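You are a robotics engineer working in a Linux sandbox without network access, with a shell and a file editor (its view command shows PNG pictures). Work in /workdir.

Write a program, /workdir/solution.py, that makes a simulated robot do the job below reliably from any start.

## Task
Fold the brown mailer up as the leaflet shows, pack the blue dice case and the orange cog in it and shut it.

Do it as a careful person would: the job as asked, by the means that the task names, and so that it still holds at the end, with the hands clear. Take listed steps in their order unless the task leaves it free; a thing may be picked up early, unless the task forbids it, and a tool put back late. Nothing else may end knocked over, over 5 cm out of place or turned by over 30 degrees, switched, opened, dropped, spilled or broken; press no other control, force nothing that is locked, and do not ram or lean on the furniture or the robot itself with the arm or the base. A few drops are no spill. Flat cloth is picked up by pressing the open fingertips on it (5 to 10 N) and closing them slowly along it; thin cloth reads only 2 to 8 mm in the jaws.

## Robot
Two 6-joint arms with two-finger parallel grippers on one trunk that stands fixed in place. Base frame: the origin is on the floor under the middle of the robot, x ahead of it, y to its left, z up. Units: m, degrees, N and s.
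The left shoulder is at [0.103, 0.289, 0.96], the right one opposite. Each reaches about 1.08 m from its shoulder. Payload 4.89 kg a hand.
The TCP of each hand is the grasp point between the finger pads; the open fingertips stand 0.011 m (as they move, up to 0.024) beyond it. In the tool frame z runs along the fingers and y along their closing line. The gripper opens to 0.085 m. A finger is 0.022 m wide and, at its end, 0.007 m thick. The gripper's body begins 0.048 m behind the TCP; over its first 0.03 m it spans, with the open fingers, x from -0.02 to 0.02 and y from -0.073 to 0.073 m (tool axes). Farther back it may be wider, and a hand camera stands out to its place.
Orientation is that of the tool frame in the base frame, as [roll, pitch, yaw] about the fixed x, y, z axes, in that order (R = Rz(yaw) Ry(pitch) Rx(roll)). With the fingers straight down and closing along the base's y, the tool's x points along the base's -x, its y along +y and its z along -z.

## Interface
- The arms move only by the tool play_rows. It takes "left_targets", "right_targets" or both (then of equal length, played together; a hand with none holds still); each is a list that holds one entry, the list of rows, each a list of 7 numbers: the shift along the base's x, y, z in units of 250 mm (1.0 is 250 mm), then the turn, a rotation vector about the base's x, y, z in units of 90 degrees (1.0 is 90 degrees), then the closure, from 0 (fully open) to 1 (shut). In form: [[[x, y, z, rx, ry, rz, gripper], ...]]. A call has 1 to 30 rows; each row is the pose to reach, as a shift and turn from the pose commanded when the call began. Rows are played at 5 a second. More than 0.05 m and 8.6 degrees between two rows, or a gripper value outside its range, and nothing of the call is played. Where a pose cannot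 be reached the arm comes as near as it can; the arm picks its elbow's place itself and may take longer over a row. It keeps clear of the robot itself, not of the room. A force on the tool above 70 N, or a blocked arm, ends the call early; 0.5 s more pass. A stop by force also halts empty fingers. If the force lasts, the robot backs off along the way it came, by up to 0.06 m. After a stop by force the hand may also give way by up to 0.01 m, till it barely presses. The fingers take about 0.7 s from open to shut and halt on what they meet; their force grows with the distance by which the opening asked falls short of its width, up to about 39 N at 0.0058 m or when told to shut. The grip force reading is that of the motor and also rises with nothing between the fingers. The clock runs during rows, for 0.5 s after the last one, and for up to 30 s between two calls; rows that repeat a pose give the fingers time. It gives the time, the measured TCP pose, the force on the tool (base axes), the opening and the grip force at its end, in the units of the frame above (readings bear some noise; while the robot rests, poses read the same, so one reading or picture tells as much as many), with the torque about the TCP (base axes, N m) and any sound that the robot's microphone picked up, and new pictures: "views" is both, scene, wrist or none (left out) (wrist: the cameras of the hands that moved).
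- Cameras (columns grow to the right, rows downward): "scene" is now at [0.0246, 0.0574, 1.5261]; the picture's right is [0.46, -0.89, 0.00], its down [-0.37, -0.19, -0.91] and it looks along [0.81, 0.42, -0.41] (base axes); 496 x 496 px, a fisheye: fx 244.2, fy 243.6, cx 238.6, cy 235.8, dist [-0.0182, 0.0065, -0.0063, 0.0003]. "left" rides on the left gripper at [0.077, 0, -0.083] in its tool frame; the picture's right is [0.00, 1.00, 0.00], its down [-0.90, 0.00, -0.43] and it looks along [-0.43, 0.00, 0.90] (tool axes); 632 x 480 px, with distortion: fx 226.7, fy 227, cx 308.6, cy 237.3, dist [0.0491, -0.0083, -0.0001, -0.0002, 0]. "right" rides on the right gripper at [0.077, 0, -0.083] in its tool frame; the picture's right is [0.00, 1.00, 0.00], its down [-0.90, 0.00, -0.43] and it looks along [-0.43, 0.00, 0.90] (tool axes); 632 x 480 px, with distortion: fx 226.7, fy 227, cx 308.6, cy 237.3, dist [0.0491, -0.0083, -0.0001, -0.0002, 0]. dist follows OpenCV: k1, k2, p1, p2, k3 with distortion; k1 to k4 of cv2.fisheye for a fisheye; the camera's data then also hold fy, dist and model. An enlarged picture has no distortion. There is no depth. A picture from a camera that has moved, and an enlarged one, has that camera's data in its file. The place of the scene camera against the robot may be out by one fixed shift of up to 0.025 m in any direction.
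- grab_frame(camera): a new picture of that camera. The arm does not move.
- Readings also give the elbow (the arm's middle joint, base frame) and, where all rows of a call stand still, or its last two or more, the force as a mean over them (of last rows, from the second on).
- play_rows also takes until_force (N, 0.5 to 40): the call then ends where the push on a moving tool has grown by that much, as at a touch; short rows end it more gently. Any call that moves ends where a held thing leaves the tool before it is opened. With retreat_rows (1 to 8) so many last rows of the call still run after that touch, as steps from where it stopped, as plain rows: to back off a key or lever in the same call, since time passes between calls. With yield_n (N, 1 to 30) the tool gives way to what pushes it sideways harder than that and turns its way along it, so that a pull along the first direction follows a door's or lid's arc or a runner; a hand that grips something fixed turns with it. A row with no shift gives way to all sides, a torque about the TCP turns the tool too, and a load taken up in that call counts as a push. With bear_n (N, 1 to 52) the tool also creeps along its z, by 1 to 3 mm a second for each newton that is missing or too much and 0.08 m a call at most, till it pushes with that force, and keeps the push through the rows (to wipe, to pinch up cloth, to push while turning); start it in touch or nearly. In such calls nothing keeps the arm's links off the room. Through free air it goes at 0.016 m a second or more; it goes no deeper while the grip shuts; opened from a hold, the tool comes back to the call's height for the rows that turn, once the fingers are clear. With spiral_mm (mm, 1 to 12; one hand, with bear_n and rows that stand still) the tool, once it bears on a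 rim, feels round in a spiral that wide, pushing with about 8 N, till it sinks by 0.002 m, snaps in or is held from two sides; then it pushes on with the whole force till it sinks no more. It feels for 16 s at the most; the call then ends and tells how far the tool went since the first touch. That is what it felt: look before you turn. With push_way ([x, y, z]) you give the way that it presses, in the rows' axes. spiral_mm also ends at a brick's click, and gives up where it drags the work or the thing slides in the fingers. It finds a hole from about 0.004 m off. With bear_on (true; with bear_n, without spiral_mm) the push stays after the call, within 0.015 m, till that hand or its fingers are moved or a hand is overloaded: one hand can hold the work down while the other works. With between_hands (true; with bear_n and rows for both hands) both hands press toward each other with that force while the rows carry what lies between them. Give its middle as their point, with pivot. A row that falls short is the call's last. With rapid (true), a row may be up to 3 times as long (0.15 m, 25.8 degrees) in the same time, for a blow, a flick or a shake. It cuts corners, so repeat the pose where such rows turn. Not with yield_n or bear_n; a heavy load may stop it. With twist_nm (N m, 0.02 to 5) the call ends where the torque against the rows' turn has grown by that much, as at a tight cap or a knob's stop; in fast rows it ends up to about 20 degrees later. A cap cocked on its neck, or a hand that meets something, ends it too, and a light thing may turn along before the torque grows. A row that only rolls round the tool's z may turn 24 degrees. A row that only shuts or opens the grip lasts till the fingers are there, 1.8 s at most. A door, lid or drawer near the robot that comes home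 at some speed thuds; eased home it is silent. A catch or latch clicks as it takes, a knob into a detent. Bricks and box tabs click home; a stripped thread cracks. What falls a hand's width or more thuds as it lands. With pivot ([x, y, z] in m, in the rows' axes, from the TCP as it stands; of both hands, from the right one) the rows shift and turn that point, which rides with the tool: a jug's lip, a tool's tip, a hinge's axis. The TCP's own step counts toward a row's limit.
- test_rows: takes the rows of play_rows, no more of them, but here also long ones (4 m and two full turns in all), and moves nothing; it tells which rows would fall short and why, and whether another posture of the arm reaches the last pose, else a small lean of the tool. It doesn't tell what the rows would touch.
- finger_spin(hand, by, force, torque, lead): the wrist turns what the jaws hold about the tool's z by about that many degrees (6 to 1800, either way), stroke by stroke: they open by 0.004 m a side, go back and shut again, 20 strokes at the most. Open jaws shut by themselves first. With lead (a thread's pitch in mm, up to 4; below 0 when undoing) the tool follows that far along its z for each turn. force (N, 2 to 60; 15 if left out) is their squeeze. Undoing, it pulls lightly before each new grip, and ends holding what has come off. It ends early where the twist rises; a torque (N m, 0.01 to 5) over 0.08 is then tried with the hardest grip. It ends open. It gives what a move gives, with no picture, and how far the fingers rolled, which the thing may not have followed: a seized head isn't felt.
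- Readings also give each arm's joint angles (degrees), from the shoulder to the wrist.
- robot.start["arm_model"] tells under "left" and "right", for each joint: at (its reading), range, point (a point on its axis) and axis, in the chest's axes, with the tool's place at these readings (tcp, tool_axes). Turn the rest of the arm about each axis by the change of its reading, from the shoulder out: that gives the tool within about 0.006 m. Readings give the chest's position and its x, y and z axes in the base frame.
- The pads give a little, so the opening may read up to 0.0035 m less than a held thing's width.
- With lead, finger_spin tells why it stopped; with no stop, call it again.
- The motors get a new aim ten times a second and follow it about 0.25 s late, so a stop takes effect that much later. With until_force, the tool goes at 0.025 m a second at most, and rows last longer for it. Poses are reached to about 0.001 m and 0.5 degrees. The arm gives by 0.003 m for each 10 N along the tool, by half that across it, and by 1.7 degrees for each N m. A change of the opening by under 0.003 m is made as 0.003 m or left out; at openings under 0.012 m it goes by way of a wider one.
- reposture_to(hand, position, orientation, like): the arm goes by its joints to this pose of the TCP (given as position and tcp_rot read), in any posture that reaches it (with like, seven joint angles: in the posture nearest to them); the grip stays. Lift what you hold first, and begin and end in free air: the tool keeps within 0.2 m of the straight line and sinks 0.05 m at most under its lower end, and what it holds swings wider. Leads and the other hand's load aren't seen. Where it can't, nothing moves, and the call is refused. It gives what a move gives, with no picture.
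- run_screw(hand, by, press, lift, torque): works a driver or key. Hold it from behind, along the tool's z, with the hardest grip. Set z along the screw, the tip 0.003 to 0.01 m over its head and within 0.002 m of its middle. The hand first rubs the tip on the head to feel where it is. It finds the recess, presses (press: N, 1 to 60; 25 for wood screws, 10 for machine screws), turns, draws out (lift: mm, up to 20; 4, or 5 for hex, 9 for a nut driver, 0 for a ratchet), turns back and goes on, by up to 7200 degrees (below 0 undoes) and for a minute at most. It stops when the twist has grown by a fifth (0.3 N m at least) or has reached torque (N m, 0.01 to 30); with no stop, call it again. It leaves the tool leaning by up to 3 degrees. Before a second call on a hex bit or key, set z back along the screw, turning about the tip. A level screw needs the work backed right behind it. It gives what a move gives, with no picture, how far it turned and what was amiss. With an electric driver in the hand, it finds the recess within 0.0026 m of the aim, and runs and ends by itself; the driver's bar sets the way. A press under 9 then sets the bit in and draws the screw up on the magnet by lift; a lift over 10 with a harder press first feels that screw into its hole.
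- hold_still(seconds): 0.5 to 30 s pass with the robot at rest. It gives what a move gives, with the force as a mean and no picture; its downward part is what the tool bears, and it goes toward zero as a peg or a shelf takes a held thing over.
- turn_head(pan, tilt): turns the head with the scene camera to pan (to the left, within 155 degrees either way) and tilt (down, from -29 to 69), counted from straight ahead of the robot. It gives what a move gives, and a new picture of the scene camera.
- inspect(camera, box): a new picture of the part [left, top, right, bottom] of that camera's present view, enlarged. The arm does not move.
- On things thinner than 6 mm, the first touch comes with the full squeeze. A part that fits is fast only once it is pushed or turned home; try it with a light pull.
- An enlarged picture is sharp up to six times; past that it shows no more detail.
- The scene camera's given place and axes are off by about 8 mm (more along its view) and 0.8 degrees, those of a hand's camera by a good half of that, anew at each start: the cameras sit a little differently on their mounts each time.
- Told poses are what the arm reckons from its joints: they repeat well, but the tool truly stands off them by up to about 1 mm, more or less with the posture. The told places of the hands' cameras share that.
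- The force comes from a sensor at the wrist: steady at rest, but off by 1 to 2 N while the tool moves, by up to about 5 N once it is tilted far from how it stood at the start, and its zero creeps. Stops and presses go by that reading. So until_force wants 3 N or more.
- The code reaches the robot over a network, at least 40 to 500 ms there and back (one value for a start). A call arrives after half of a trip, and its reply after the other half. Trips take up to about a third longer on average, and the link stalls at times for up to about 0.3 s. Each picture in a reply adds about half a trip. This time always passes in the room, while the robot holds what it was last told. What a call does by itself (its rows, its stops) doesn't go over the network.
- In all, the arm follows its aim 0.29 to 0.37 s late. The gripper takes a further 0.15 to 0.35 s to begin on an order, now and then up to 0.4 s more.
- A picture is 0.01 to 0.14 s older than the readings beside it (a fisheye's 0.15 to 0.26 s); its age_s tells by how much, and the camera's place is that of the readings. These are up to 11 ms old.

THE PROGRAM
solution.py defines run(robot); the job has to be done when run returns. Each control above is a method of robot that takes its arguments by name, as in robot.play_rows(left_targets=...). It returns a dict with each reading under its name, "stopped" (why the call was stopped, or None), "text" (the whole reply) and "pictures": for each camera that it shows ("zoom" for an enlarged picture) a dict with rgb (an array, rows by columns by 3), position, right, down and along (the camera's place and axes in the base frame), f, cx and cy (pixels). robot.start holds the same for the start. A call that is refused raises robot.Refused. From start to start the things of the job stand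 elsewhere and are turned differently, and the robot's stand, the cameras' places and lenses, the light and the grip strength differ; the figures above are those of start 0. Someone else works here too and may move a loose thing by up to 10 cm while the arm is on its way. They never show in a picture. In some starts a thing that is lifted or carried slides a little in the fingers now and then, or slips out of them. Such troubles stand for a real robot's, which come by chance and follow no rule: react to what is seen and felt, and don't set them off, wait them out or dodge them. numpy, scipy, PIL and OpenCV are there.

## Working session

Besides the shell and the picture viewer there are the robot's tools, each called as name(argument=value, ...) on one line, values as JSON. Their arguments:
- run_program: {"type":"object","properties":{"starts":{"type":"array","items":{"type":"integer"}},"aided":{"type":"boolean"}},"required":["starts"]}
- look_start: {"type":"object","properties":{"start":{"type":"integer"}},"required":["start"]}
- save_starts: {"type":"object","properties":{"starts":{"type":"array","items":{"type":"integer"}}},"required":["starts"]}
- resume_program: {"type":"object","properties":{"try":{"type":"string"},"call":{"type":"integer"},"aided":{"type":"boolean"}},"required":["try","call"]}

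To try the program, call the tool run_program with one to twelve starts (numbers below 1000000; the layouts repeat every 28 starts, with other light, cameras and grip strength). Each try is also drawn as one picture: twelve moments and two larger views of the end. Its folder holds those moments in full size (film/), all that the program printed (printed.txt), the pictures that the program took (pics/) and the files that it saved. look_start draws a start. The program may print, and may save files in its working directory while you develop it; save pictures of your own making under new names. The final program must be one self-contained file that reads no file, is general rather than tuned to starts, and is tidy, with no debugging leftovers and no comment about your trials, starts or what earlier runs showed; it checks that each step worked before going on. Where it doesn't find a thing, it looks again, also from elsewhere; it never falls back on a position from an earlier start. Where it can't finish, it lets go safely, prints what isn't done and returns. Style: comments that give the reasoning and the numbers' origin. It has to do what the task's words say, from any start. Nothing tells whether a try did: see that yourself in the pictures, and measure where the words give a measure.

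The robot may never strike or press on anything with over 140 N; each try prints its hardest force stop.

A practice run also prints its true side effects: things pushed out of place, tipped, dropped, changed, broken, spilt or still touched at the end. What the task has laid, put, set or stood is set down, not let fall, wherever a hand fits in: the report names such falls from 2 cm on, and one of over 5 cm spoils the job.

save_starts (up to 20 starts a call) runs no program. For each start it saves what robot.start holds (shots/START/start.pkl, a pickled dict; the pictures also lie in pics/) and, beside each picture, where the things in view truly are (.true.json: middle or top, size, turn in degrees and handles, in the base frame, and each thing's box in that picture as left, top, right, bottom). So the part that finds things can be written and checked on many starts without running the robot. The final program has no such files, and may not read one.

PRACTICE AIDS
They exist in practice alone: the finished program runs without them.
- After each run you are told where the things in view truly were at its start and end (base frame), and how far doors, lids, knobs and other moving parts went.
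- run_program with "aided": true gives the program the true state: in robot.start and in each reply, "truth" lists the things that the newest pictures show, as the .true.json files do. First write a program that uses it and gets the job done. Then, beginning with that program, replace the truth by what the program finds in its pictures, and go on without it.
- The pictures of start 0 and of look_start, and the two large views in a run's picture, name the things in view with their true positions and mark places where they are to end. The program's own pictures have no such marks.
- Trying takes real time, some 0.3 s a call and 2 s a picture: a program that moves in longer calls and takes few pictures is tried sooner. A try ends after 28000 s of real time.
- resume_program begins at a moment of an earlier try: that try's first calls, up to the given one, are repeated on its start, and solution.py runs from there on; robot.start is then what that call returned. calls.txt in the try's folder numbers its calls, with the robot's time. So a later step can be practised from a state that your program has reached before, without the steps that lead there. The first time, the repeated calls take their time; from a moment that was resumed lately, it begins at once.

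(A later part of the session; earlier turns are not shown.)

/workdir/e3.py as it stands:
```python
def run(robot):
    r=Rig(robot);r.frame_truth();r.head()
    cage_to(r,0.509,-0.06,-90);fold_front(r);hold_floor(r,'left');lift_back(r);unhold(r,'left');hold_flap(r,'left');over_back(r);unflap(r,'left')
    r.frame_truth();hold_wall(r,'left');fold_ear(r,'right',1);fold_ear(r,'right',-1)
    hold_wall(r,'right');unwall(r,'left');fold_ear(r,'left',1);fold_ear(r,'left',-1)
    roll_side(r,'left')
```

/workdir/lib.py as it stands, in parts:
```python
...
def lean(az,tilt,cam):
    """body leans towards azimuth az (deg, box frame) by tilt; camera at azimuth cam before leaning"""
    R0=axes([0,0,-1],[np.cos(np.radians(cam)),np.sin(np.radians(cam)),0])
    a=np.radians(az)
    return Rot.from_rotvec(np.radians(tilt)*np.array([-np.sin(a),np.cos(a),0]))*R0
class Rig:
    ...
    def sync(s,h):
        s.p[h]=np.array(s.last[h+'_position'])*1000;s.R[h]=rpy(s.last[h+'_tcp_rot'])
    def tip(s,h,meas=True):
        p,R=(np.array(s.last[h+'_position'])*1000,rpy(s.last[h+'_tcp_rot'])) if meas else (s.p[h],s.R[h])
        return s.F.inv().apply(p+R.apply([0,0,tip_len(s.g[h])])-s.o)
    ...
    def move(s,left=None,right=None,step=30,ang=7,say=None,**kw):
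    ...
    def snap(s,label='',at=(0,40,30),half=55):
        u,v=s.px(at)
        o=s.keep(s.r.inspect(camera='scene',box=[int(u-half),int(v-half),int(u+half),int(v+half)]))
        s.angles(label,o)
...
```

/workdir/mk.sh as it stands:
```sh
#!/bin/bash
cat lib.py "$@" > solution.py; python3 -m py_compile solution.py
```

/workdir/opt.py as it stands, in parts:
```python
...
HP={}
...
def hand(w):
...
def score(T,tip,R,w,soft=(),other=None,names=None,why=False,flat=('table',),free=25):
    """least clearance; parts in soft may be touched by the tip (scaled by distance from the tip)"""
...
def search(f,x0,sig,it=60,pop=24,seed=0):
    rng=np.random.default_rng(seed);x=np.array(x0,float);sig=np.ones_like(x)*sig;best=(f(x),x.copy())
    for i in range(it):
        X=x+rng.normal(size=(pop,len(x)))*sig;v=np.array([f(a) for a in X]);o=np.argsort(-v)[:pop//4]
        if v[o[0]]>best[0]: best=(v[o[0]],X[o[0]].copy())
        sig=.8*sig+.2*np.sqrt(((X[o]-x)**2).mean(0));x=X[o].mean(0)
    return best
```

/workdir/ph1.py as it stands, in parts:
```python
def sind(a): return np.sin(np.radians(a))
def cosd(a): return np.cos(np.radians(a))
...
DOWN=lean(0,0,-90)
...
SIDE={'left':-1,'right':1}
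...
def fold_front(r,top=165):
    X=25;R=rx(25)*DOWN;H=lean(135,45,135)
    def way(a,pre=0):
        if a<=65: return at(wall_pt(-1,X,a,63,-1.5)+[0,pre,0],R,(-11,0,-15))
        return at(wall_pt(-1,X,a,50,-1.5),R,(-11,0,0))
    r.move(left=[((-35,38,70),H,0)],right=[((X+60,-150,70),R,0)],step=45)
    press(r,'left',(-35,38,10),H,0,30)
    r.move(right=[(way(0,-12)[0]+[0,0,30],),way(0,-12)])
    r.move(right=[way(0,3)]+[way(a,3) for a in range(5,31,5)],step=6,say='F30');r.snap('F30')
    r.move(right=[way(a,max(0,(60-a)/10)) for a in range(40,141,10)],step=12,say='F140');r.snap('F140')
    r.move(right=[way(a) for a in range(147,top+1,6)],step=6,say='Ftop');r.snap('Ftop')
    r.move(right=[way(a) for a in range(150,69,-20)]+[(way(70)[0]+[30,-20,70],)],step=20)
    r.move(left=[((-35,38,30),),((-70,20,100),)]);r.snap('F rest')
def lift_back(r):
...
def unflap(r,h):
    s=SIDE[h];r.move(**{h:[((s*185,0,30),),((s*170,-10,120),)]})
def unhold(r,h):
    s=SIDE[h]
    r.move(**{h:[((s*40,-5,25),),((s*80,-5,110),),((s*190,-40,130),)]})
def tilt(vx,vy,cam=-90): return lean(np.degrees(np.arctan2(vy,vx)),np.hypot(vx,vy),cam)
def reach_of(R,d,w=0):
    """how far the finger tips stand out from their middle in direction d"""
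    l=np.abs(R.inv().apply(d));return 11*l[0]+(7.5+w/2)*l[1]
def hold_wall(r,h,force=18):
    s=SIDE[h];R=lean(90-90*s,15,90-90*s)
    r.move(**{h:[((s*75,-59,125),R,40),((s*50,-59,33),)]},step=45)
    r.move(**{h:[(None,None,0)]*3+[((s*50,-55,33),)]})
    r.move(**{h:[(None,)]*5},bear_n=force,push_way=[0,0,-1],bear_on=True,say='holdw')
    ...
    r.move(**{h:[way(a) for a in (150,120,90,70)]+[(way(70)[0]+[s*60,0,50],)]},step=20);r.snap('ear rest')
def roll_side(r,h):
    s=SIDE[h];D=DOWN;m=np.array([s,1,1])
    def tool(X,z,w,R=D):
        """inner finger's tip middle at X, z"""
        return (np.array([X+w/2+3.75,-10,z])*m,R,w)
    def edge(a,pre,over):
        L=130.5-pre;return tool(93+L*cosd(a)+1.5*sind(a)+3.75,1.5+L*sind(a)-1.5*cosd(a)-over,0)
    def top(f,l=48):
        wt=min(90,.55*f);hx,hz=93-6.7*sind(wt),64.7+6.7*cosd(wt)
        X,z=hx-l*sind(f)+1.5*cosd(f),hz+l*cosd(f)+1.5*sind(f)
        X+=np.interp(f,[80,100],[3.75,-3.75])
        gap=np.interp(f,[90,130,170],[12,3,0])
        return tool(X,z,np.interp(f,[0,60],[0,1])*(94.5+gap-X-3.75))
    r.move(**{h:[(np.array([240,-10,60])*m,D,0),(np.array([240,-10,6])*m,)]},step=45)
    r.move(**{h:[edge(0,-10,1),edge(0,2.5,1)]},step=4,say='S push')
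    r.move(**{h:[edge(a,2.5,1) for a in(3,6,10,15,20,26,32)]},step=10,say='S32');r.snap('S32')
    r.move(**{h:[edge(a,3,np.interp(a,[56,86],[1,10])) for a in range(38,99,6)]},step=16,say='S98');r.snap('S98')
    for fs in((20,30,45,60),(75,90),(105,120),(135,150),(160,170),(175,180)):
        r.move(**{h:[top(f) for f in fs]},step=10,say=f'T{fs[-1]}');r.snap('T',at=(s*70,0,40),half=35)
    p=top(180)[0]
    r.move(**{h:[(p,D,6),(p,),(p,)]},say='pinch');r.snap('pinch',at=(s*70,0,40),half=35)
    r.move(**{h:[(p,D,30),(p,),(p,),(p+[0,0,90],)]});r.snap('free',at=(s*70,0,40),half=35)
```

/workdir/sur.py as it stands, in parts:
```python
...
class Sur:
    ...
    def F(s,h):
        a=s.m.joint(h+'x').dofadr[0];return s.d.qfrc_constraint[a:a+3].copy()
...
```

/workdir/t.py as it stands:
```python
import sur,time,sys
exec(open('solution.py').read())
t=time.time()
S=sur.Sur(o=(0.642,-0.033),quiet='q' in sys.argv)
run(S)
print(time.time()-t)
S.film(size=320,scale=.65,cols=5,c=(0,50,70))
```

View /workdir/runs/012_start13/film.png

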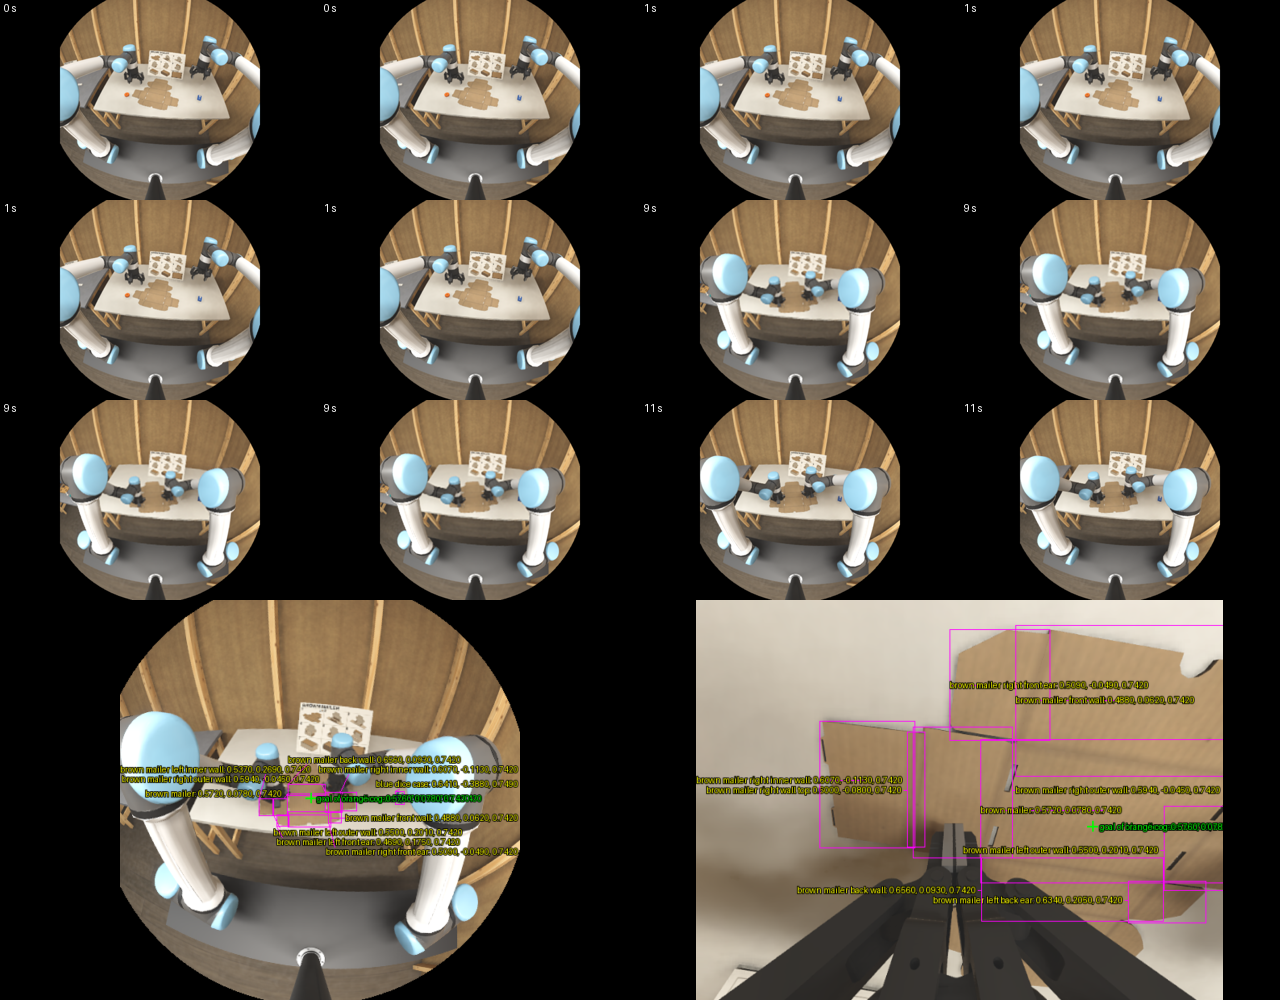

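```bash
cd /workdir && cat > o1.py <<'E'
from opt import *
import sys
ear='RBE';K=[-30,30,100,168];AL=list(range(-30,169,9))
names=['BW','L','TF','RFE','RBE','RLW','RIW','FW']
TT={(al,v):M.fk({'FW':90,'BW':w,'L':L,'RFE':-25,ear:al}) for al in AL for v,(w,L) in enumerate(((78,0),(88,12)))}
def pose(x,al):
    v=[np.interp(al,K,c) for c in x.reshape(-1,3).T];R=tilt(*v)
    out=np.array([sind(al),cosd(al),0]);along=np.array([cosd(al),-sind(al),0])
    p=np.array([90,56,0])+33*along+out*(1.5+reach_of(R,out));p[2]=9+reach_of(R,[0,0,1])
    return p,R
def f(x,why=False):
    S=[score(TT[al,i%2],*pose(x,al),0,soft=(ear,),names=names,why=why,flat=('table','RIW','BW')) for i,al in enumerate(AL)]
    # the wing's outline must be cleared as seen along the lid's normal wherever the hand is near its plane
    W=[]
    for al in AL[::2]:
        p,R=pose(x,al);P=hand(0)[0]@R.as_matrix().T+p;T=TT[al,0]['RLW'];q=(P-T[1])@T[0]
        a=(q[:,:2]@HP['RLW'][:,:2].T+HP['RLW'][:,2]).max(-1);b=np.maximum(np.abs(q[:,2]-8)-20,0);W.append(np.hypot(np.maximum(a,0),b).min()+np.minimum(np.maximum(a,b),0).min())
    if why: return S,np.round(W)
    S=np.minimum(np.r_[S,W],16);k=x.reshape(-1,3)
    return S.min()+.5*S.mean()-.012*np.abs(np.diff(k,axis=0)).sum()-.5*np.maximum(np.hypot(k[:,0],k[:,1])-58,0).sum()-.3*np.maximum(np.abs(k[:,2]+90)-110,0).sum()
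for x0 in ([[10,55,-104,55,13,-150,47,-21,-160,35,-25,-140],[15,50,-90,58,10,-90,50,-15,-90,32,-20,-90]],[[16,50,-10,45,25,-3,40,-13,-23,15,-25,-60],[10,55,-150,50,25,-170,47,-21,-180,35,-25,-170]])[int(sys.argv[1])]:
    v,x=search(f,x0,7,it=35,pop=20);print(round(v,1),np.round(x).reshape(-1,3).tolist());S,W=f(x,True);print('  ',sorted([(round(a),b,str(c)) for a,b,c in S])[:6],W,flush=True)
E
export OMP_NUM_THREADS=1; time (python3 o1.py 0 > /tmp/a.txt & python3 o1.py 1 > /tmp/b.txt; wait); cat /tmp/a.txt /tmp/b.txt
```

```text
14.3 [[19.0, 56.0, -113.0], [52.0, 23.0, -140.0], [51.0, -25.0, -145.0], [30.0, -39.0, -117.0]]
   [(10, 'RBE', 'pad-'), (10, 'RBE', 'pad-'), (11, 'RFE', 'base'), (12, 'RBE', 'pad-'), (12, 'RFE', 'base'), (12, 'RFE', 'base')] [23. 11. 12. 22. 21. 15. 11. 21. 17. 14. 15. 13.]
14.8 [[17.0, 55.0, -99.0], [55.0, 17.0, -99.0], [46.0, -25.0, -84.0], [4.0, -26.0, -107.0]]
   [(10, 'RBE', 'pad-'), (11, 'RBE', 'pad-'), (12, 'RBE', 'spr+'), (13, 'RBE', 'pad+'), (13, 'RLW', 'cpl+'), (13, 'RLW', 'cpl+')] [21. 18. 10. 13. 17. 11. 22. 27. 23. 18. 15. 12.]
17.9 [[19.0, 53.0, 8.0], [44.0, 33.0, -4.0], [38.0, -15.0, -36.0], [-5.0, -33.0, -91.0]]
   [(13, 'RBE', 'fin+'), (14, 'FW', 'cpl+'), (14, 'RBE', 'fin+'), (14, 'RBE', 'fin+'), (14, 'RBE', 'spr+'), (14, 'RFE', 'cam')] [18. 15. 20. 28. 26. 22. 22. 24. 20. 17. 16. 14.]
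12.5 [[24.0, 53.0, -168.0], [51.0, 31.0, -157.0], [56.0, -13.0, -171.0], [55.0, -20.0, -199.0]]
   [(9, 'RLW', 'base'), (11, 'RBE', 'fin-'), (11, 'RBE', 'fin-'), (11, 'RLW', 'base'), (12, 'BW', 'cpl+'), (12, 'RLW', 'cam')] [20. 23. 11. 10. 11. 14. 26. 21. 19. 15. 12. 10.]
real	0m39.779s
user	1m18.808s
sys	0m0.077s
```

```bash
cd /workdir && python3 - <<'E'
s=open('ph1.py').read()
a=s.index('def hold_wall');b=s.index('def roll_side')
s=s[:a]+'''def hold_wall(r,h,force=22,shift=0):
    s=SIDE[h];R=lean(90-90*s,12,90-90*s)
    r.move(**{h:[((s*65,-60,110),R,40),((s*42,-57,25),),((s*38,-54,9),None,14)]},step=45)
    r.move(**{h:[(None,None,0)]*3})
    if shift:
        r.o=r.o+r.F.apply([0,shift,0]);r.move(**{h:[((s*38,-54,9),)]},step=20)
    r.move(**{h:[(None,)]*7},bear_n=force,push_way=[0,0,-1],bear_on=True,say='holdw')
def unwall(r,h):
    s=SIDE[h]
    r.move(**{h:[(r.tip(h)+[0,0,3],None,0),(None,None,30),(None,),(None,),((s*65,-58,115),),((s*190,-50,130),)]});r.sync(h)
def mirror(s,vx,vy,cam): return tilt(s*vx,vy,-90+s*(cam+90))
def fold_ear(r,h,sy,first=-40):
    s=SIDE[h]
    def way(al,rad=33,gap=0):
        out=np.array([s*sind(al),sy*cosd(al),0]);along=np.array([s*cosd(al),-sy*sind(al),0])
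        K=[-30,30,100,168]
        if sy>0: R=mirror(s,*[np.interp(al,K,c) for c in([19,44,38,8],[53,33,-15,-30],[8,-4,-36,-85])]);z=9+reach_of(R,[0,0,1]);rho=reach_of(R,out)
        else: R=mirror(s,np.interp(al,K,[5,10,10,10]),0,-90);z=33;rho=11*abs(cosd(al))+10*abs(sind(al))
        p=np.array([s*90,sy*(55.5 if sy>0 else 54),z])+rad*along+out*(1.5+gap+rho)
        return (p,R,0)
    p,R,_=way(first,33,8)
    if sy>0: r.move(**{h:[((s*215,40,110),DOWN,0),(p+[s*85,30,70],R),(p+[s*20,25,25],),(p,)]},step=45)
    else: r.move(**{h:[(p+[s*30,0,70],R,0),(p+[0,0,40],),(p,)]},step=45)
    r.move(**{h:[way(a) for a in np.linspace(first,90,11)]},step=12,say='ear90');r.snap('ear90')
    r.move(**{h:[way(a) for a in np.linspace(100,171,6)]},step=12,say='ear180');r.snap('ear180')
    r.move(**{h:[way(a) for a in (150,120,90,70)]+[(way(70)[0]+[s*50,0,60],)]},step=20);r.snap('ear rest')
'''+s[b:]
s=s.replace("((s*170,-10,120),)]})","((s*170,-10,120),)]});r.sync(h)").replace("((s*190,-40,130),)]})","((s*190,-40,130),)]});r.sync(h)").replace("((-70,20,100),)]);","((-70,20,100),)]);r.sync('left');")
open('ph1.py','w').write(s)
s=open('e3.py').read().replace("hold_wall(r,'left');","hold_wall(r,'left',shift=60);");open('e3.py','w').write(s)
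E
./mk.sh ph1.py e3.py; python3 t.py | cut -c1-190 | sed -n '59,200p' | grep -v '^      ~ $' | sed 's/np.float64//; s/FW\/[lr].pad[+-]:[12]. //g'
```

```text
      ~ FW/l.pad-:20
      ~ FW/l.pad-:23
      ~ floor/l.pad+:26
holdw t=76.9 | l tip [-37.9, -54.1, 5.3] F [0.3, -0.3, 21.9] w 2.9
      ~ FW/l.pad+:31 floor/l.pad+:37
      ~ RBE/ROW:14 RBE/floor:2 RBE/r.fin+:12 RBE/r.pad+:10 floor/l.pad+:25
ear90 t=85.3 | r tip [103.1, 23.1, 17.6] F [3.0, 1.4, 1.0] w -0.2
  # ear90 BW=93 FW=90 LBE=-38 LFE=-36 L=9 RBE=88 RFE=-36 [([0.0, -2.0, 2.0], (-91.4), 0.1)]
      ~ RBE/floor:4 RBE/r.pad+:5 floor/l.pad+:24
ear180 t=88.0 | r tip [59.6, 38.4, 15.1] F [1.2, -2.1, -0.6] w -0.1
  # ear180 BW=80 FW=90 LBE=-39 LFE=-36 L=9 RBE=168 RFE=-36 [([-0.0, -1.0, 2.0], (-91.0), 0.1)]
      ~ RBE/r.pad+:3 floor/l.pad+:24
  # ear rest BW=83 FW=90 LBE=-38 LFE=-36 L=9 RBE=90 RFE=-36 [([-0.0, -1.0, 2.0], (-91.0), 0.1)]
      ~ floor/l.pad+:24
      ~ FW/l.pad+:31 RFE/r.fin+:5 RFE/r.pad+:4 RFE/r.pad-:2 floor/l.pad+:27
ear90 t=97.3 | r tip [102.8, -21.5, 33.0] F [3.3, -1.2, 0.1] w -0.2
  # ear90 BW=83 FW=90 LBE=-38 LFE=-36 L=9 RBE=90 RFE=91 [([-1.0, -1.0, 2.0], (-90.7), 0.1)]
      ~ RFE/r.fin+:5 RFE/r.pad+:4 floor/l.pad+:34
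ear180 t=99.0 | r tip [60.1, -34.3, 33.0] F [1.5, 1.5, 0.5] w -0.0
  # ear180 BW=83 FW=90 LBE=-38 LFE=-36 L=9 RBE=90 RFE=167 [([-0.0, -1.0, 2.0], (-91.0), 0.1)]
      ~ FW/l.pad+:32 RFE/r.fin+:2 RFE/r.pad+:4 floor/l.pad+:37
  # ear rest BW=83 FW=90 LBE=-38 LFE=-36 L=9 RBE=90 RFE=90 [([-0.0, -2.0, 2.0], (-91.3), 0.1)]
      ~ floor/l.pad+:24
      ~ floor/l.pad+:31
      ~ floor/l.pad+:23
holdw t=107.8 | r tip [38.0, -55.0, 8.2] F [0.1, -2.5, 21.7] w 2.9
      ~ FW/r.pad-:30 floor/l.pad+:22 floor/r.pad-:20
      ~ FW/r.pad-:35 floor/r.pad-:27 left near stretched
      ~ floor/r.pad-:22 left near stretched
      ~ FW/r.pad-:31 LBE/LOW:2 LBE/floor:1 LBE/l.fin-:1 LBE/l.pad-:4 RBE/floor:2 floor/r.pad-:22
ear90 t=121.8 | l tip [-103.0, 23.1, 17.4] F [-2.8, 1.5, 0.7] w -0.2
  # ear90 BW=93 FW=90 LBE=88 LFE=-36 L=9 RBE=90 RFE=90 [([0.0, -1.0, 2.0], (-90.9), 0.1)]
      ~ LBE/floor:3 LBE/l.pad-:5 RBE/floor:1 floor/r.pad-:16
ear180 t=124.5 | l tip [-59.4, 38.5, 15.7] F [-0.5, -1.8, 1.2] w -0.0
  # ear180 BW=74 FW=90 LBE=164 LFE=-36 L=8 RBE=90 RFE=90 [([1.0, -0.0, 2.0], (-91.3), 0.1)]
      ~ FW/r.pad-:37 LBE/l.pad-:3 floor/r.pad-:31
  # ear rest BW=83 FW=90 LBE=88 LFE=-36 L=9 RBE=90 RFE=90 [([1.0, -0.0, 2.0], (-91.1), 0.1)]
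      ~ FW/r.pad-:31 floor/r.pad-:22
      ~ LFE/l.fin-:4 LFE/l.pad+:2 LFE/l.pad-:4 floor/r.pad-:21
ear90 t=133.8 | l tip [-102.9, -21.6, 33.1] F [-3.4, -1.6, 0.2] w -0.2
  # ear90 BW=83 FW=90 LBE=88 LFE=89 L=9 RBE=90 RFE=90 [([1.0, 0.0, 2.0], (-91.6), 0.1)]
      ~ LFE/l.fin-:4 LFE/l.pad-:3 floor/r.pad-:21
ear180 t=135.5 | l tip [-60.1, -34.3, 33.0] F [-1.3, 2.0, 0.0] w -0.1
  # ear180 BW=83 FW=90 LBE=88 LFE=167 L=9 RBE=90 RFE=90 [([1.0, -1.0, 2.0], (-90.9), 0.1)]
      ~ LFE/l.fin-:2 LFE/l.pad-:2 floor/r.pad-:16
  # ear rest BW=83 FW=90 LBE=88 LFE=90 L=9 RBE=90 RFE=90 [([1.0, -1.0, 2.0], (-90.9), 0.1)]
      ~ floor/r.pad-:15
      ~ LIW/l.pad-:2 floor/r.pad-:22 l.pad+/table:2 l.pad-/table:6
S push t=140.6 | l tip [-229.4, -10.0, 0.0] F [-2.3, -0.0, 2.6] w -0.2
      ~ LIW/l.pad-:2 floor/r.pad-:22
S32 t=143.3 | l tip [-209.8, -10.0, 67.1] F [0.0, 0.0, 0.0] w -0.0
  # S32 BW=83 FW=90 LBE=88 LFE=90 L=9 RBE=90 RFE=90 [([1.0, -1.0, 2.0], (-90.9), 0.1)]
      ~ floor/r.pad-:15
S98 t=146.0 | l tip [-84.2, -10.0, 118.0] F [0.0, 0.0, 0.0] w -0.0
  # S98 BW=83 FW=90 LBE=88 LFE=90 L=9 RBE=90 RFE=90 [([1.0, -1.0, 2.0], (-90.9), 0.1)]
      ~ floor/r.pad-:15
T60 t=147.5 | l tip [-81.3, -10.0, 95.6] F [0.0, 0.0, 0.0] w 50.5
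  # T BW=83 FW=90 LBE=88 LFE=90 L=9 RBE=90 RFE=90 [([1.0, -1.0, 2.0], (-90.9), 0.1)]
      ~ floor/r.pad-:15
T90 t=148.8 | l tip [-75.1, -10.0, 70.6] F [0.0, 0.0, 0.0] w 62.8
  # T BW=83 FW=90 LBE=88 LFE=90 L=9 RBE=90 RFE=90 [([1.0, -1.0, 2.0], (-90.9), 0.1)]
      ~ floor/r.pad-:15
T120 t=150.1 | l tip [-72.2, -10.0, 44.7] F [0.0, 0.0, 0.0] w 55.2
  # T BW=83 FW=90 LBE=88 LFE=90 L=9 RBE=90 RFE=90 [([1.0, -1.0, 2.0], (-90.9), 0.1)]
      ~ floor/r.pad-:15
T150 t=151.2 | l tip [-78.5, -10.0, 24.8] F [0.0, 0.0, 0.0] w 34.9
  # T BW=83 FW=90 LBE=88 LFE=90 L=9 RBE=90 RFE=90 [([1.0, -1.0, 2.0], (-90.9), 0.1)]
      ~ floor/r.pad-:15
T170 t=152.1 | l tip [-85.5, -10.0, 17.7] F [0.0, 0.0, 0.0] w 18.0
  # T BW=83 FW=90 LBE=88 LFE=90 L=9 RBE=90 RFE=90 [([1.0, -1.0, 2.0], (-90.8), 0.1)]
      ~ floor/r.pad-:22
T180 t=153.0 | l tip [-89.6, -10.0, 16.7] F [0.0, 0.0, 0.0] w 9.7
  # T BW=83 FW=90 LBE=88 LFE=90 L=9 RBE=90 RFE=90 [([1.0, -1.0, 2.0], (-90.8), 0.1)]
      ~ floor/r.pad-:15
pinch t=154.1 | l tip [-89.6, -10.0, 16.7] F [0.0, 0.0, 0.0] w 6.0
  # pinch BW=83 FW=90 LBE=88 LFE=90 L=9 RBE=90 RFE=90 [([1.0, -1.0, 2.0], (-90.8), 0.1)]
      ~ floor/r.pad-:15
  # free BW=83 FW=90 LBE=88 LFE=90 L=9 RBE=90 RFE=90 [([1.0, -1.0, 2.0], (-90.8), 0.1)]
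39.680474281311035
```

```bash
cd /workdir; ls; cat lib.py; cat ph1.py; cat e3.py
```

```text
__pycache__
cam.py
e1.py
e2.py
e3.py
lib.py
mk.sh
model.py
mont.py
notes
o1.py
o2.py
o3.py
opt.py
ph1.py
pics
runs
shots
solution.py
start0
sur.py
t.py
import numpy as np, json
from scipy.spatial.transform import Rotation as Rot
def rpy(v): return Rot.from_euler('xyz',v,degrees=True)
def unit(v):
    v=np.array(v,float); return v/np.linalg.norm(v)
def tip_len(w):
    return 11+np.sqrt(57.5**2-(37-(85-w)/2)**2)-44
def axes(z,x):
    """tool rotation: fingers along z, camera side towards x"""
    z=unit(z);x=np.array(x,float);x=unit(x-z*(x@z))
    return Rot.from_matrix(np.c_[x,np.cross(z,x),z])
def lean(az,tilt,cam):
    """body leans towards azimuth az (deg, box frame) by tilt; camera at azimuth cam before leaning"""
    R0=axes([0,0,-1],[np.cos(np.radians(cam)),np.sin(np.radians(cam)),0])
    a=np.radians(az)
    return Rot.from_rotvec(np.radians(tilt)*np.array([-np.sin(a),np.cos(a),0]))*R0
class Rig:
    def __init__(s,robot):
        s.r=robot; s.last=robot.start; s.T={}
        s.p={};s.R={};s.g={}
        for h in('left','right'):
            s.sync(h); w=s.last[h+'_grip_width']*1000; s.g[h]=0 if w<1.5 else min(85,w)
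        s.keep(robot.start)
        s.o=np.zeros(3);s.F=Rot.identity()
    def frame(s,x,y,z,yaw):
        s.o=np.array([x,y,z])*1000;s.F=Rot.from_euler('z',yaw,degrees=True)
    def keep(s,o):
        for t in o.get('truth',[]) or []: s.T[t['name']]=dict(t,t=o.get('time_s'))
        if 'left_position' in o: s.last=o
        return o
    def sync(s,h):
        s.p[h]=np.array(s.last[h+'_position'])*1000;s.R[h]=rpy(s.last[h+'_tcp_rot'])
    def tip(s,h,meas=True):
        p,R=(np.array(s.last[h+'_position'])*1000,rpy(s.last[h+'_tcp_rot'])) if meas else (s.p[h],s.R[h])
        return s.F.inv().apply(p+R.apply([0,0,tip_len(s.g[h])])-s.o)
    def rot(s,h): return s.F.inv()*s.R[h]
    def force(s,h): return s.F.inv().apply(s.last[h+'_contact_force'])
    def _rows(s,h,way):
        """way: list of (tip pos, R or None, opening or None) in box frame -> base poses"""
        out=[];R=s.rot(h);g=s.g[h];p=s.tip(h,False)
        for w in way:
            w=tuple(w)+(None,)*(3-len(w))
            p=p if w[0] is None else np.array(w[0],float)
            R=R if w[1] is None else w[1]; g=g if w[2] is None else w[2]
            out.append((p,R,g))
        return out
    def move(s,left=None,right=None,step=30,ang=7,say=None,**kw):
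        ways={h:s._rows(h,w) for h,w in(('left',left),('right',right)) if w is not None}
        n=max(len(w) for w in ways.values())
        for h in ways: ways[h]+= [ways[h][-1]]*(n-len(ways[h]))
        cur={h:(s.tip(h,False),s.rot(h),s.g[h]) for h in ways}
        seq={h:[] for h in ways}
        for i in range(n):
            m=1
            for h in ways:
                a,b=cur[h],ways[h][i]
                m=max(m,np.linalg.norm(b[0]-a[0])/step,np.degrees((b[1]*a[1].inv()).magnitude())/ang)
            m=int(np.ceil(m-1e-6))
            for h in ways:
                a,b=cur[h],ways[h][i];w=(b[1]*a[1].inv()).as_rotvec()
                for k in range(1,m+1):
                    t=k/m;R=s.F*Rot.from_rotvec(w*t)*a[1];g=a[2]+(b[2]-a[2])*t
                    seq[h].append((s.o+s.F.apply(a[0]+(b[0]-a[0])*t)-R.apply([0,0,tip_len(g)]),R,g))
                cur[h]=b
        N=len(next(iter(seq.values())));views=kw.pop('views',None)
        if 'push_way' in kw: kw['push_way']=[float(v) for v in s.F.apply(kw['push_way'])]
        i=0
        while i<N:
            j=min(N,i+30)
            for h in seq:
                for k in range(i,j):
                    if np.degrees((seq[h][k][1]*s.R[h].inv()).magnitude())>170: j=k;break
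            a={h+'_targets':[[[float(v) for v in list((p-s.p[h])/250)+list((R*s.R[h].inv()).as_rotvec()/(np.pi/2))+[min(1,max(0,1-g/85))]] for p,R,g in seq[h][i:j]]] for h in seq}
            if j==N and views: a['views']=views
            o=s.keep(s.r.play_rows(**a,**kw))
            for h in seq: s.p[h],s.R[h],s.g[h]=seq[h][j-1]
            i=j
            extra=[l for l in o['text'].split('\n') if not l.startswith(('left_','right_','chest','head','time_s','left joints','right joints'))]
            if extra: print('   !',[e[:110] for e in extra])
            if o['stopped'] or 'bear_n' in kw or 'yield_n' in kw:
                for h in seq: s.sync(h)
                if o['stopped']: break
        if say is not None: s.say(say,list(seq))
        return o
    def say(s,label,hs=('left','right')):
        print(f"{label} t={s.last['time_s']}",*[f"| {h[0]} tip {np.round(s.tip(h),1).tolist()} F {np.round(s.force(h),1).tolist()} w {s.last[h+'_grip_width']*1000:.1f}" for h in hs])
    def px(s,P):
        c=s.scene;P=(s.o+s.F.apply(P))/1000-c['position']
        x=P@c['right'];y=P@c['down'];z=P@c['along'];d=c['dist']
        r=np.hypot(x,y);th=np.arctan2(r,z);td=th*(1+d[0]*th**2+d[1]*th**4+d[2]*th**6+d[3]*th**8)
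        return np.array([x*td/r*c['f']+c['cx'],y*td/r*c['fy']+c['cy']])
    def head(s):
        o=s.o/1000
        r=s.keep(s.r.turn_head(pan=float(np.degrees(np.arctan2(o[1],o[0]))),tilt=50));s.scene=r['pictures']['scene']
    def snap(s,label='',at=(0,40,30),half=55):
        u,v=s.px(at)
        o=s.keep(s.r.inspect(camera='scene',box=[int(u-half),int(v-half),int(u+half),int(v+half)]))
        s.angles(label,o)
    def angles(s,label,o):
        A={t['name'][13:]:t['now'] for t in o.get('truth',[]) if 'now' in t}
        b=[t for t in o.get('truth',[]) if t['name']=='brown mailer']
        sh=lambda k:''.join(w[0] for w in k.split()).upper()
        print('  #',label,' '.join(f'{sh(k)}={v:.0f}' for k,v in sorted(A.items()) if abs(v)>=0.5),[(np.round(s.F.inv().apply(np.array(t['centre'])*1000-s.o)).tolist(),t['yaw'],t['tilt']) for t in b])
    def frame_truth(s):
        t=s.T['brown mailer'];s.frame(t['centre'][0],t['centre'][1],0.740,t['yaw'])
def sind(a): return np.sin(np.radians(a))
def cosd(a): return np.cos(np.radians(a))
def rz(a): return Rot.from_euler('z',a,degrees=True)
def rx(a): return Rot.from_euler('x',a,degrees=True)
def ry(a): return Rot.from_euler('y',a,degrees=True)
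DOWN=lean(0,0,-90)
OTHER={'left':'right','right':'left'}
SIDE={'left':-1,'right':1}
def at(point,R,local,w=None):
    """waypoint that puts the tool's point local (from the tip's middle) on point"""
    return (np.array(point,float)-R.apply(local),R,w)
def wall_pt(sy,X,a,r,n=0):
    """point of the front (sy=-1) or back wall at angle a: r from the hinge, n to its inside"""
    return np.array([X,sy*(54+r*cosd(a)-n*sind(a)),1.5+r*sind(a)+n*cosd(a)])
def press(r,h,point,R,w,force):
    p=np.array(point,float)
    r.move(**{h:[(p+[0,0,6],R,w)]})
    r.move(**{h:[(None,)]*6},bear_n=force,push_way=[0,0,-1],bear_on=True,say='hold')
def cage_to(r,x,y,yaw):
    def n(s,out,z): return (np.array([s*(138+7.5+out),s*(55.5+11+out),z]),DOWN,0)
    r.move(left=[n(-1,12,70),n(-1,12,8)],right=[n(1,12,70),n(1,12,8)],step=45)
    r.move(left=[n(-1,12,-1),n(-1,-.5,-1)],right=[n(1,12,-1),n(1,-.5,-1)],step=6,say='cage')
    r.frame(x,y,0.74,yaw)
    r.move(left=[n(-1,-.5,-1)],right=[n(1,-.5,-1)],step=20,say='moved')
    r.move(left=[n(-1,5,-1),n(-1,8,60)],right=[n(1,5,-1),n(1,8,60)]);r.snap('caged')
def hold_flap(r,h,force=35):
    s=SIDE[h];R=lean(90-90*s,20,90-90*s)
    r.move(**{h:[((s*190,0,110),R,70)]})
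    press(r,h,(s*180,0,7),R,70,force)
def fold_front(r,top=165):
    X=25;R=rx(25)*DOWN;H=lean(135,45,135)
    def way(a,pre=0):
        if a<=65: return at(wall_pt(-1,X,a,63,-1.5)+[0,pre,0],R,(-11,0,-15))
        return at(wall_pt(-1,X,a,50,-1.5),R,(-11,0,0))
    r.move(left=[((-35,38,70),H,0)],right=[((X+60,-150,70),R,0)],step=45)
    press(r,'left',(-35,38,10),H,0,30)
    r.move(right=[(way(0,-12)[0]+[0,0,30],),way(0,-12)])
    r.move(right=[way(0,3)]+[way(a,3) for a in range(5,31,5)],step=6,say='F30');r.snap('F30')
    r.move(right=[way(a,max(0,(60-a)/10)) for a in range(40,141,10)],step=12,say='F140');r.snap('F140')
    r.move(right=[way(a) for a in range(147,top+1,6)],step=6,say='Ftop');r.snap('Ftop')
    r.move(right=[way(a) for a in range(150,69,-20)]+[(way(70)[0]+[30,-20,70],)],step=20)
    r.move(left=[((-35,38,30),),((-70,20,100),)]);r.sync('left');r.snap('F rest')
def lift_back(r):
    X=20;E=(11,0,0)
    def edge(a,pre,over):
        p=wall_pt(1,X,a,223.3-pre,-1.5);return at(p-[0,0,over],DOWN,E,0)
    r.move(right=[((X+60,0,110),DOWN,0),((X,298,50),),((X,298,6),)],step=45)
    r.move(right=[edge(0,-10,1),edge(0,2.5,1)],step=4,say='B push')
    r.move(right=[edge(a,2.5,1) for a in(2,4,6,9,12,16,20)],step=10,say='B20');r.snap('B20')
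    r.move(right=[edge(a,2.5+(a-20)/20,1) for a in range(26,63,6)],step=25,say='B62');r.snap('B62')
    r.move(right=[edge(a,3,1) for a in range(52,21,-10)]+[(edge(22,3,1)[0]+[0,15,10],)],step=40);r.snap('B rel')
def over_back(r,top=165):
    S=lean(0,50,-90)
    def side(a):
        return (wall_pt(1,np.interp(a,[100,130],[60,30]),a,195,-13),lean(0,np.interp(a,[80,125],[50,0]),-90),0)
    def face(a,rad,back=0,X=0): return at(wall_pt(1,X,a,rad,-1.5),rx(-back)*DOWN,(11,0,0))
    r.move(right=[((130,262,110),lean(0,25,-90)),((125,246,14),S),((60,246,12),)])
    r.move(right=[side(a) for a in range(15,136,10)],step=35,say='B135');r.snap('B135')
    r.move(right=[face(133,170,8,20),face(130,120,20),face(124,52,25)],step=35,say='Bdown');r.snap('Bdown')
    r.move(right=[face(a,52,np.interp(a,[130,150],[25,10])) for a in range(135,top+1,6)],step=6,say='Btop');r.snap('Btop')
    r.move(right=[face(145,52,15),face(124,52,25),face(126,120,20),face(126,205)]+[face(a,205) for a in range(120,69,-10)]+[(face(70,205)[0]+[0,10,60],)],step=35);r.snap('B rest')
    r.move(right=[((200,100,260),),((200,-30,150),)],step=45)
def hold_floor(r,h,force=25):
    s=SIDE[h];R=lean(90-90*s,25,-90)
    r.move(**{h:[((s*80,-5,110),R,0),((s*40,-5,25),)]})
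    press(r,h,(s*35,-5,6),R,0,force)
def unflap(r,h):
    s=SIDE[h];r.move(**{h:[((s*185,0,30),),((s*170,-10,120),)]});r.sync(h)
def unhold(r,h):
    s=SIDE[h]
    r.move(**{h:[((s*40,-5,25),),((s*80,-5,110),),((s*190,-40,130),)]});r.sync(h)
def tilt(vx,vy,cam=-90): return lean(np.degrees(np.arctan2(vy,vx)),np.hypot(vx,vy),cam)
def reach_of(R,d,w=0):
    """how far the finger tips stand out from their middle in direction d"""
    l=np.abs(R.inv().apply(d));return 11*l[0]+(7.5+w/2)*l[1]
def hold_wall(r,h,force=22,shift=0):
    s=SIDE[h];R=lean(90-90*s,12,90-90*s)
    r.move(**{h:[((s*65,-60,110),R,40),((s*42,-57,25),),((s*38,-54,9),None,14)]},step=45)
    r.move(**{h:[(None,None,0)]*3})
    if shift:
        r.o=r.o+r.F.apply([0,shift,0]);r.move(**{h:[((s*38,-54,9),)]},step=20)
    r.move(**{h:[(None,)]*7},bear_n=force,push_way=[0,0,-1],bear_on=True,say='holdw')
def unwall(r,h):
    s=SIDE[h]
    r.move(**{h:[(r.tip(h)+[0,0,3],None,0),(None,None,30),(None,),(None,),((s*65,-58,115),),((s*190,-50,130),)]});r.sync(h)
def mirror(s,vx,vy,cam): return tilt(s*vx,vy,-90+s*(cam+90))
def fold_ear(r,h,sy,first=-40):
    s=SIDE[h]
    def way(al,rad=33,gap=0):
        out=np.array([s*sind(al),sy*cosd(al),0]);along=np.array([s*cosd(al),-sy*sind(al),0])
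        K=[-30,30,100,168]
        if sy>0: R=mirror(s,*[np.interp(al,K,c) for c in([19,44,38,8],[53,33,-15,-30],[8,-4,-36,-85])]);z=9+reach_of(R,[0,0,1]);rho=reach_of(R,out)
        else: R=mirror(s,np.interp(al,K,[5,10,10,10]),0,-90);z=33;rho=11*abs(cosd(al))+10*abs(sind(al))
        p=np.array([s*90,sy*(55.5 if sy>0 else 54),z])+rad*along+out*(1.5+gap+rho)
        return (p,R,0)
    p,R,_=way(first,33,8)
    if sy>0: r.move(**{h:[((s*215,40,110),DOWN,0),(p+[s*85,30,70],R),(p+[s*20,25,25],),(p,)]},step=45)
    else: r.move(**{h:[(p+[s*30,0,70],R,0),(p+[0,0,40],),(p,)]},step=45)
    r.move(**{h:[way(a) for a in np.linspace(first,90,11)]},step=12,say='ear90');r.snap('ear90')
    r.move(**{h:[way(a) for a in np.linspace(100,171,6)]},step=12,say='ear180');r.snap('ear180')
    r.move(**{h:[way(a) for a in (150,120,90,70)]+[(way(70)[0]+[s*50,0,60],)]},step=20);r.snap('ear rest')
def roll_side(r,h):
    s=SIDE[h];D=DOWN;m=np.array([s,1,1])
    def tool(X,z,w,R=D):
        """inner finger's tip middle at X, z"""
        return (np.array([X+w/2+3.75,-10,z])*m,R,w)
    def edge(a,pre,over):
        L=130.5-pre;return tool(93+L*cosd(a)+1.5*sind(a)+3.75,1.5+L*sind(a)-1.5*cosd(a)-over,0)
    def top(f,l=48):
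        wt=min(90,.55*f);hx,hz=93-6.7*sind(wt),64.7+6.7*cosd(wt)
        X,z=hx-l*sind(f)+1.5*cosd(f),hz+l*cosd(f)+1.5*sind(f)
        X+=np.interp(f,[80,100],[3.75,-3.75])
        gap=np.interp(f,[90,130,170],[12,3,0])
        return tool(X,z,np.interp(f,[0,60],[0,1])*(94.5+gap-X-3.75))
    r.move(**{h:[(np.array([240,-10,60])*m,D,0),(np.array([240,-10,6])*m,)]},step=45)
    r.move(**{h:[edge(0,-10,1),edge(0,2.5,1)]},step=4,say='S push')
    r.move(**{h:[edge(a,2.5,1) for a in(3,6,10,15,20,26,32)]},step=10,say='S32');r.snap('S32')
    r.move(**{h:[edge(a,3,np.interp(a,[56,86],[1,10])) for a in range(38,99,6)]},step=16,say='S98');r.snap('S98')
    for fs in((20,30,45,60),(75,90),(105,120),(135,150),(160,170),(175,180)):
        r.move(**{h:[top(f) for f in fs]},step=10,say=f'T{fs[-1]}');r.snap('T',at=(s*70,0,40),half=35)
    p=top(180)[0]
    r.move(**{h:[(p,D,6),(p,),(p,)]},say='pinch');r.snap('pinch',at=(s*70,0,40),half=35)
    r.move(**{h:[(p,D,30),(p,),(p,),(p+[0,0,90],)]});r.snap('free',at=(s*70,0,40),half=35)
def run(robot):
    r=Rig(robot);r.frame_truth();r.head()
    cage_to(r,0.509,-0.06,-90);fold_front(r);hold_floor(r,'left');lift_back(r);unhold(r,'left');hold_flap(r,'left');over_back(r);unflap(r,'left')
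    r.frame_truth();hold_wall(r,'left',shift=60);fold_ear(r,'right',1);fold_ear(r,'right',-1)
    hold_wall(r,'right');unwall(r,'left');fold_ear(r,'left',1);fold_ear(r,'left',-1)
    roll_side(r,'left')
```

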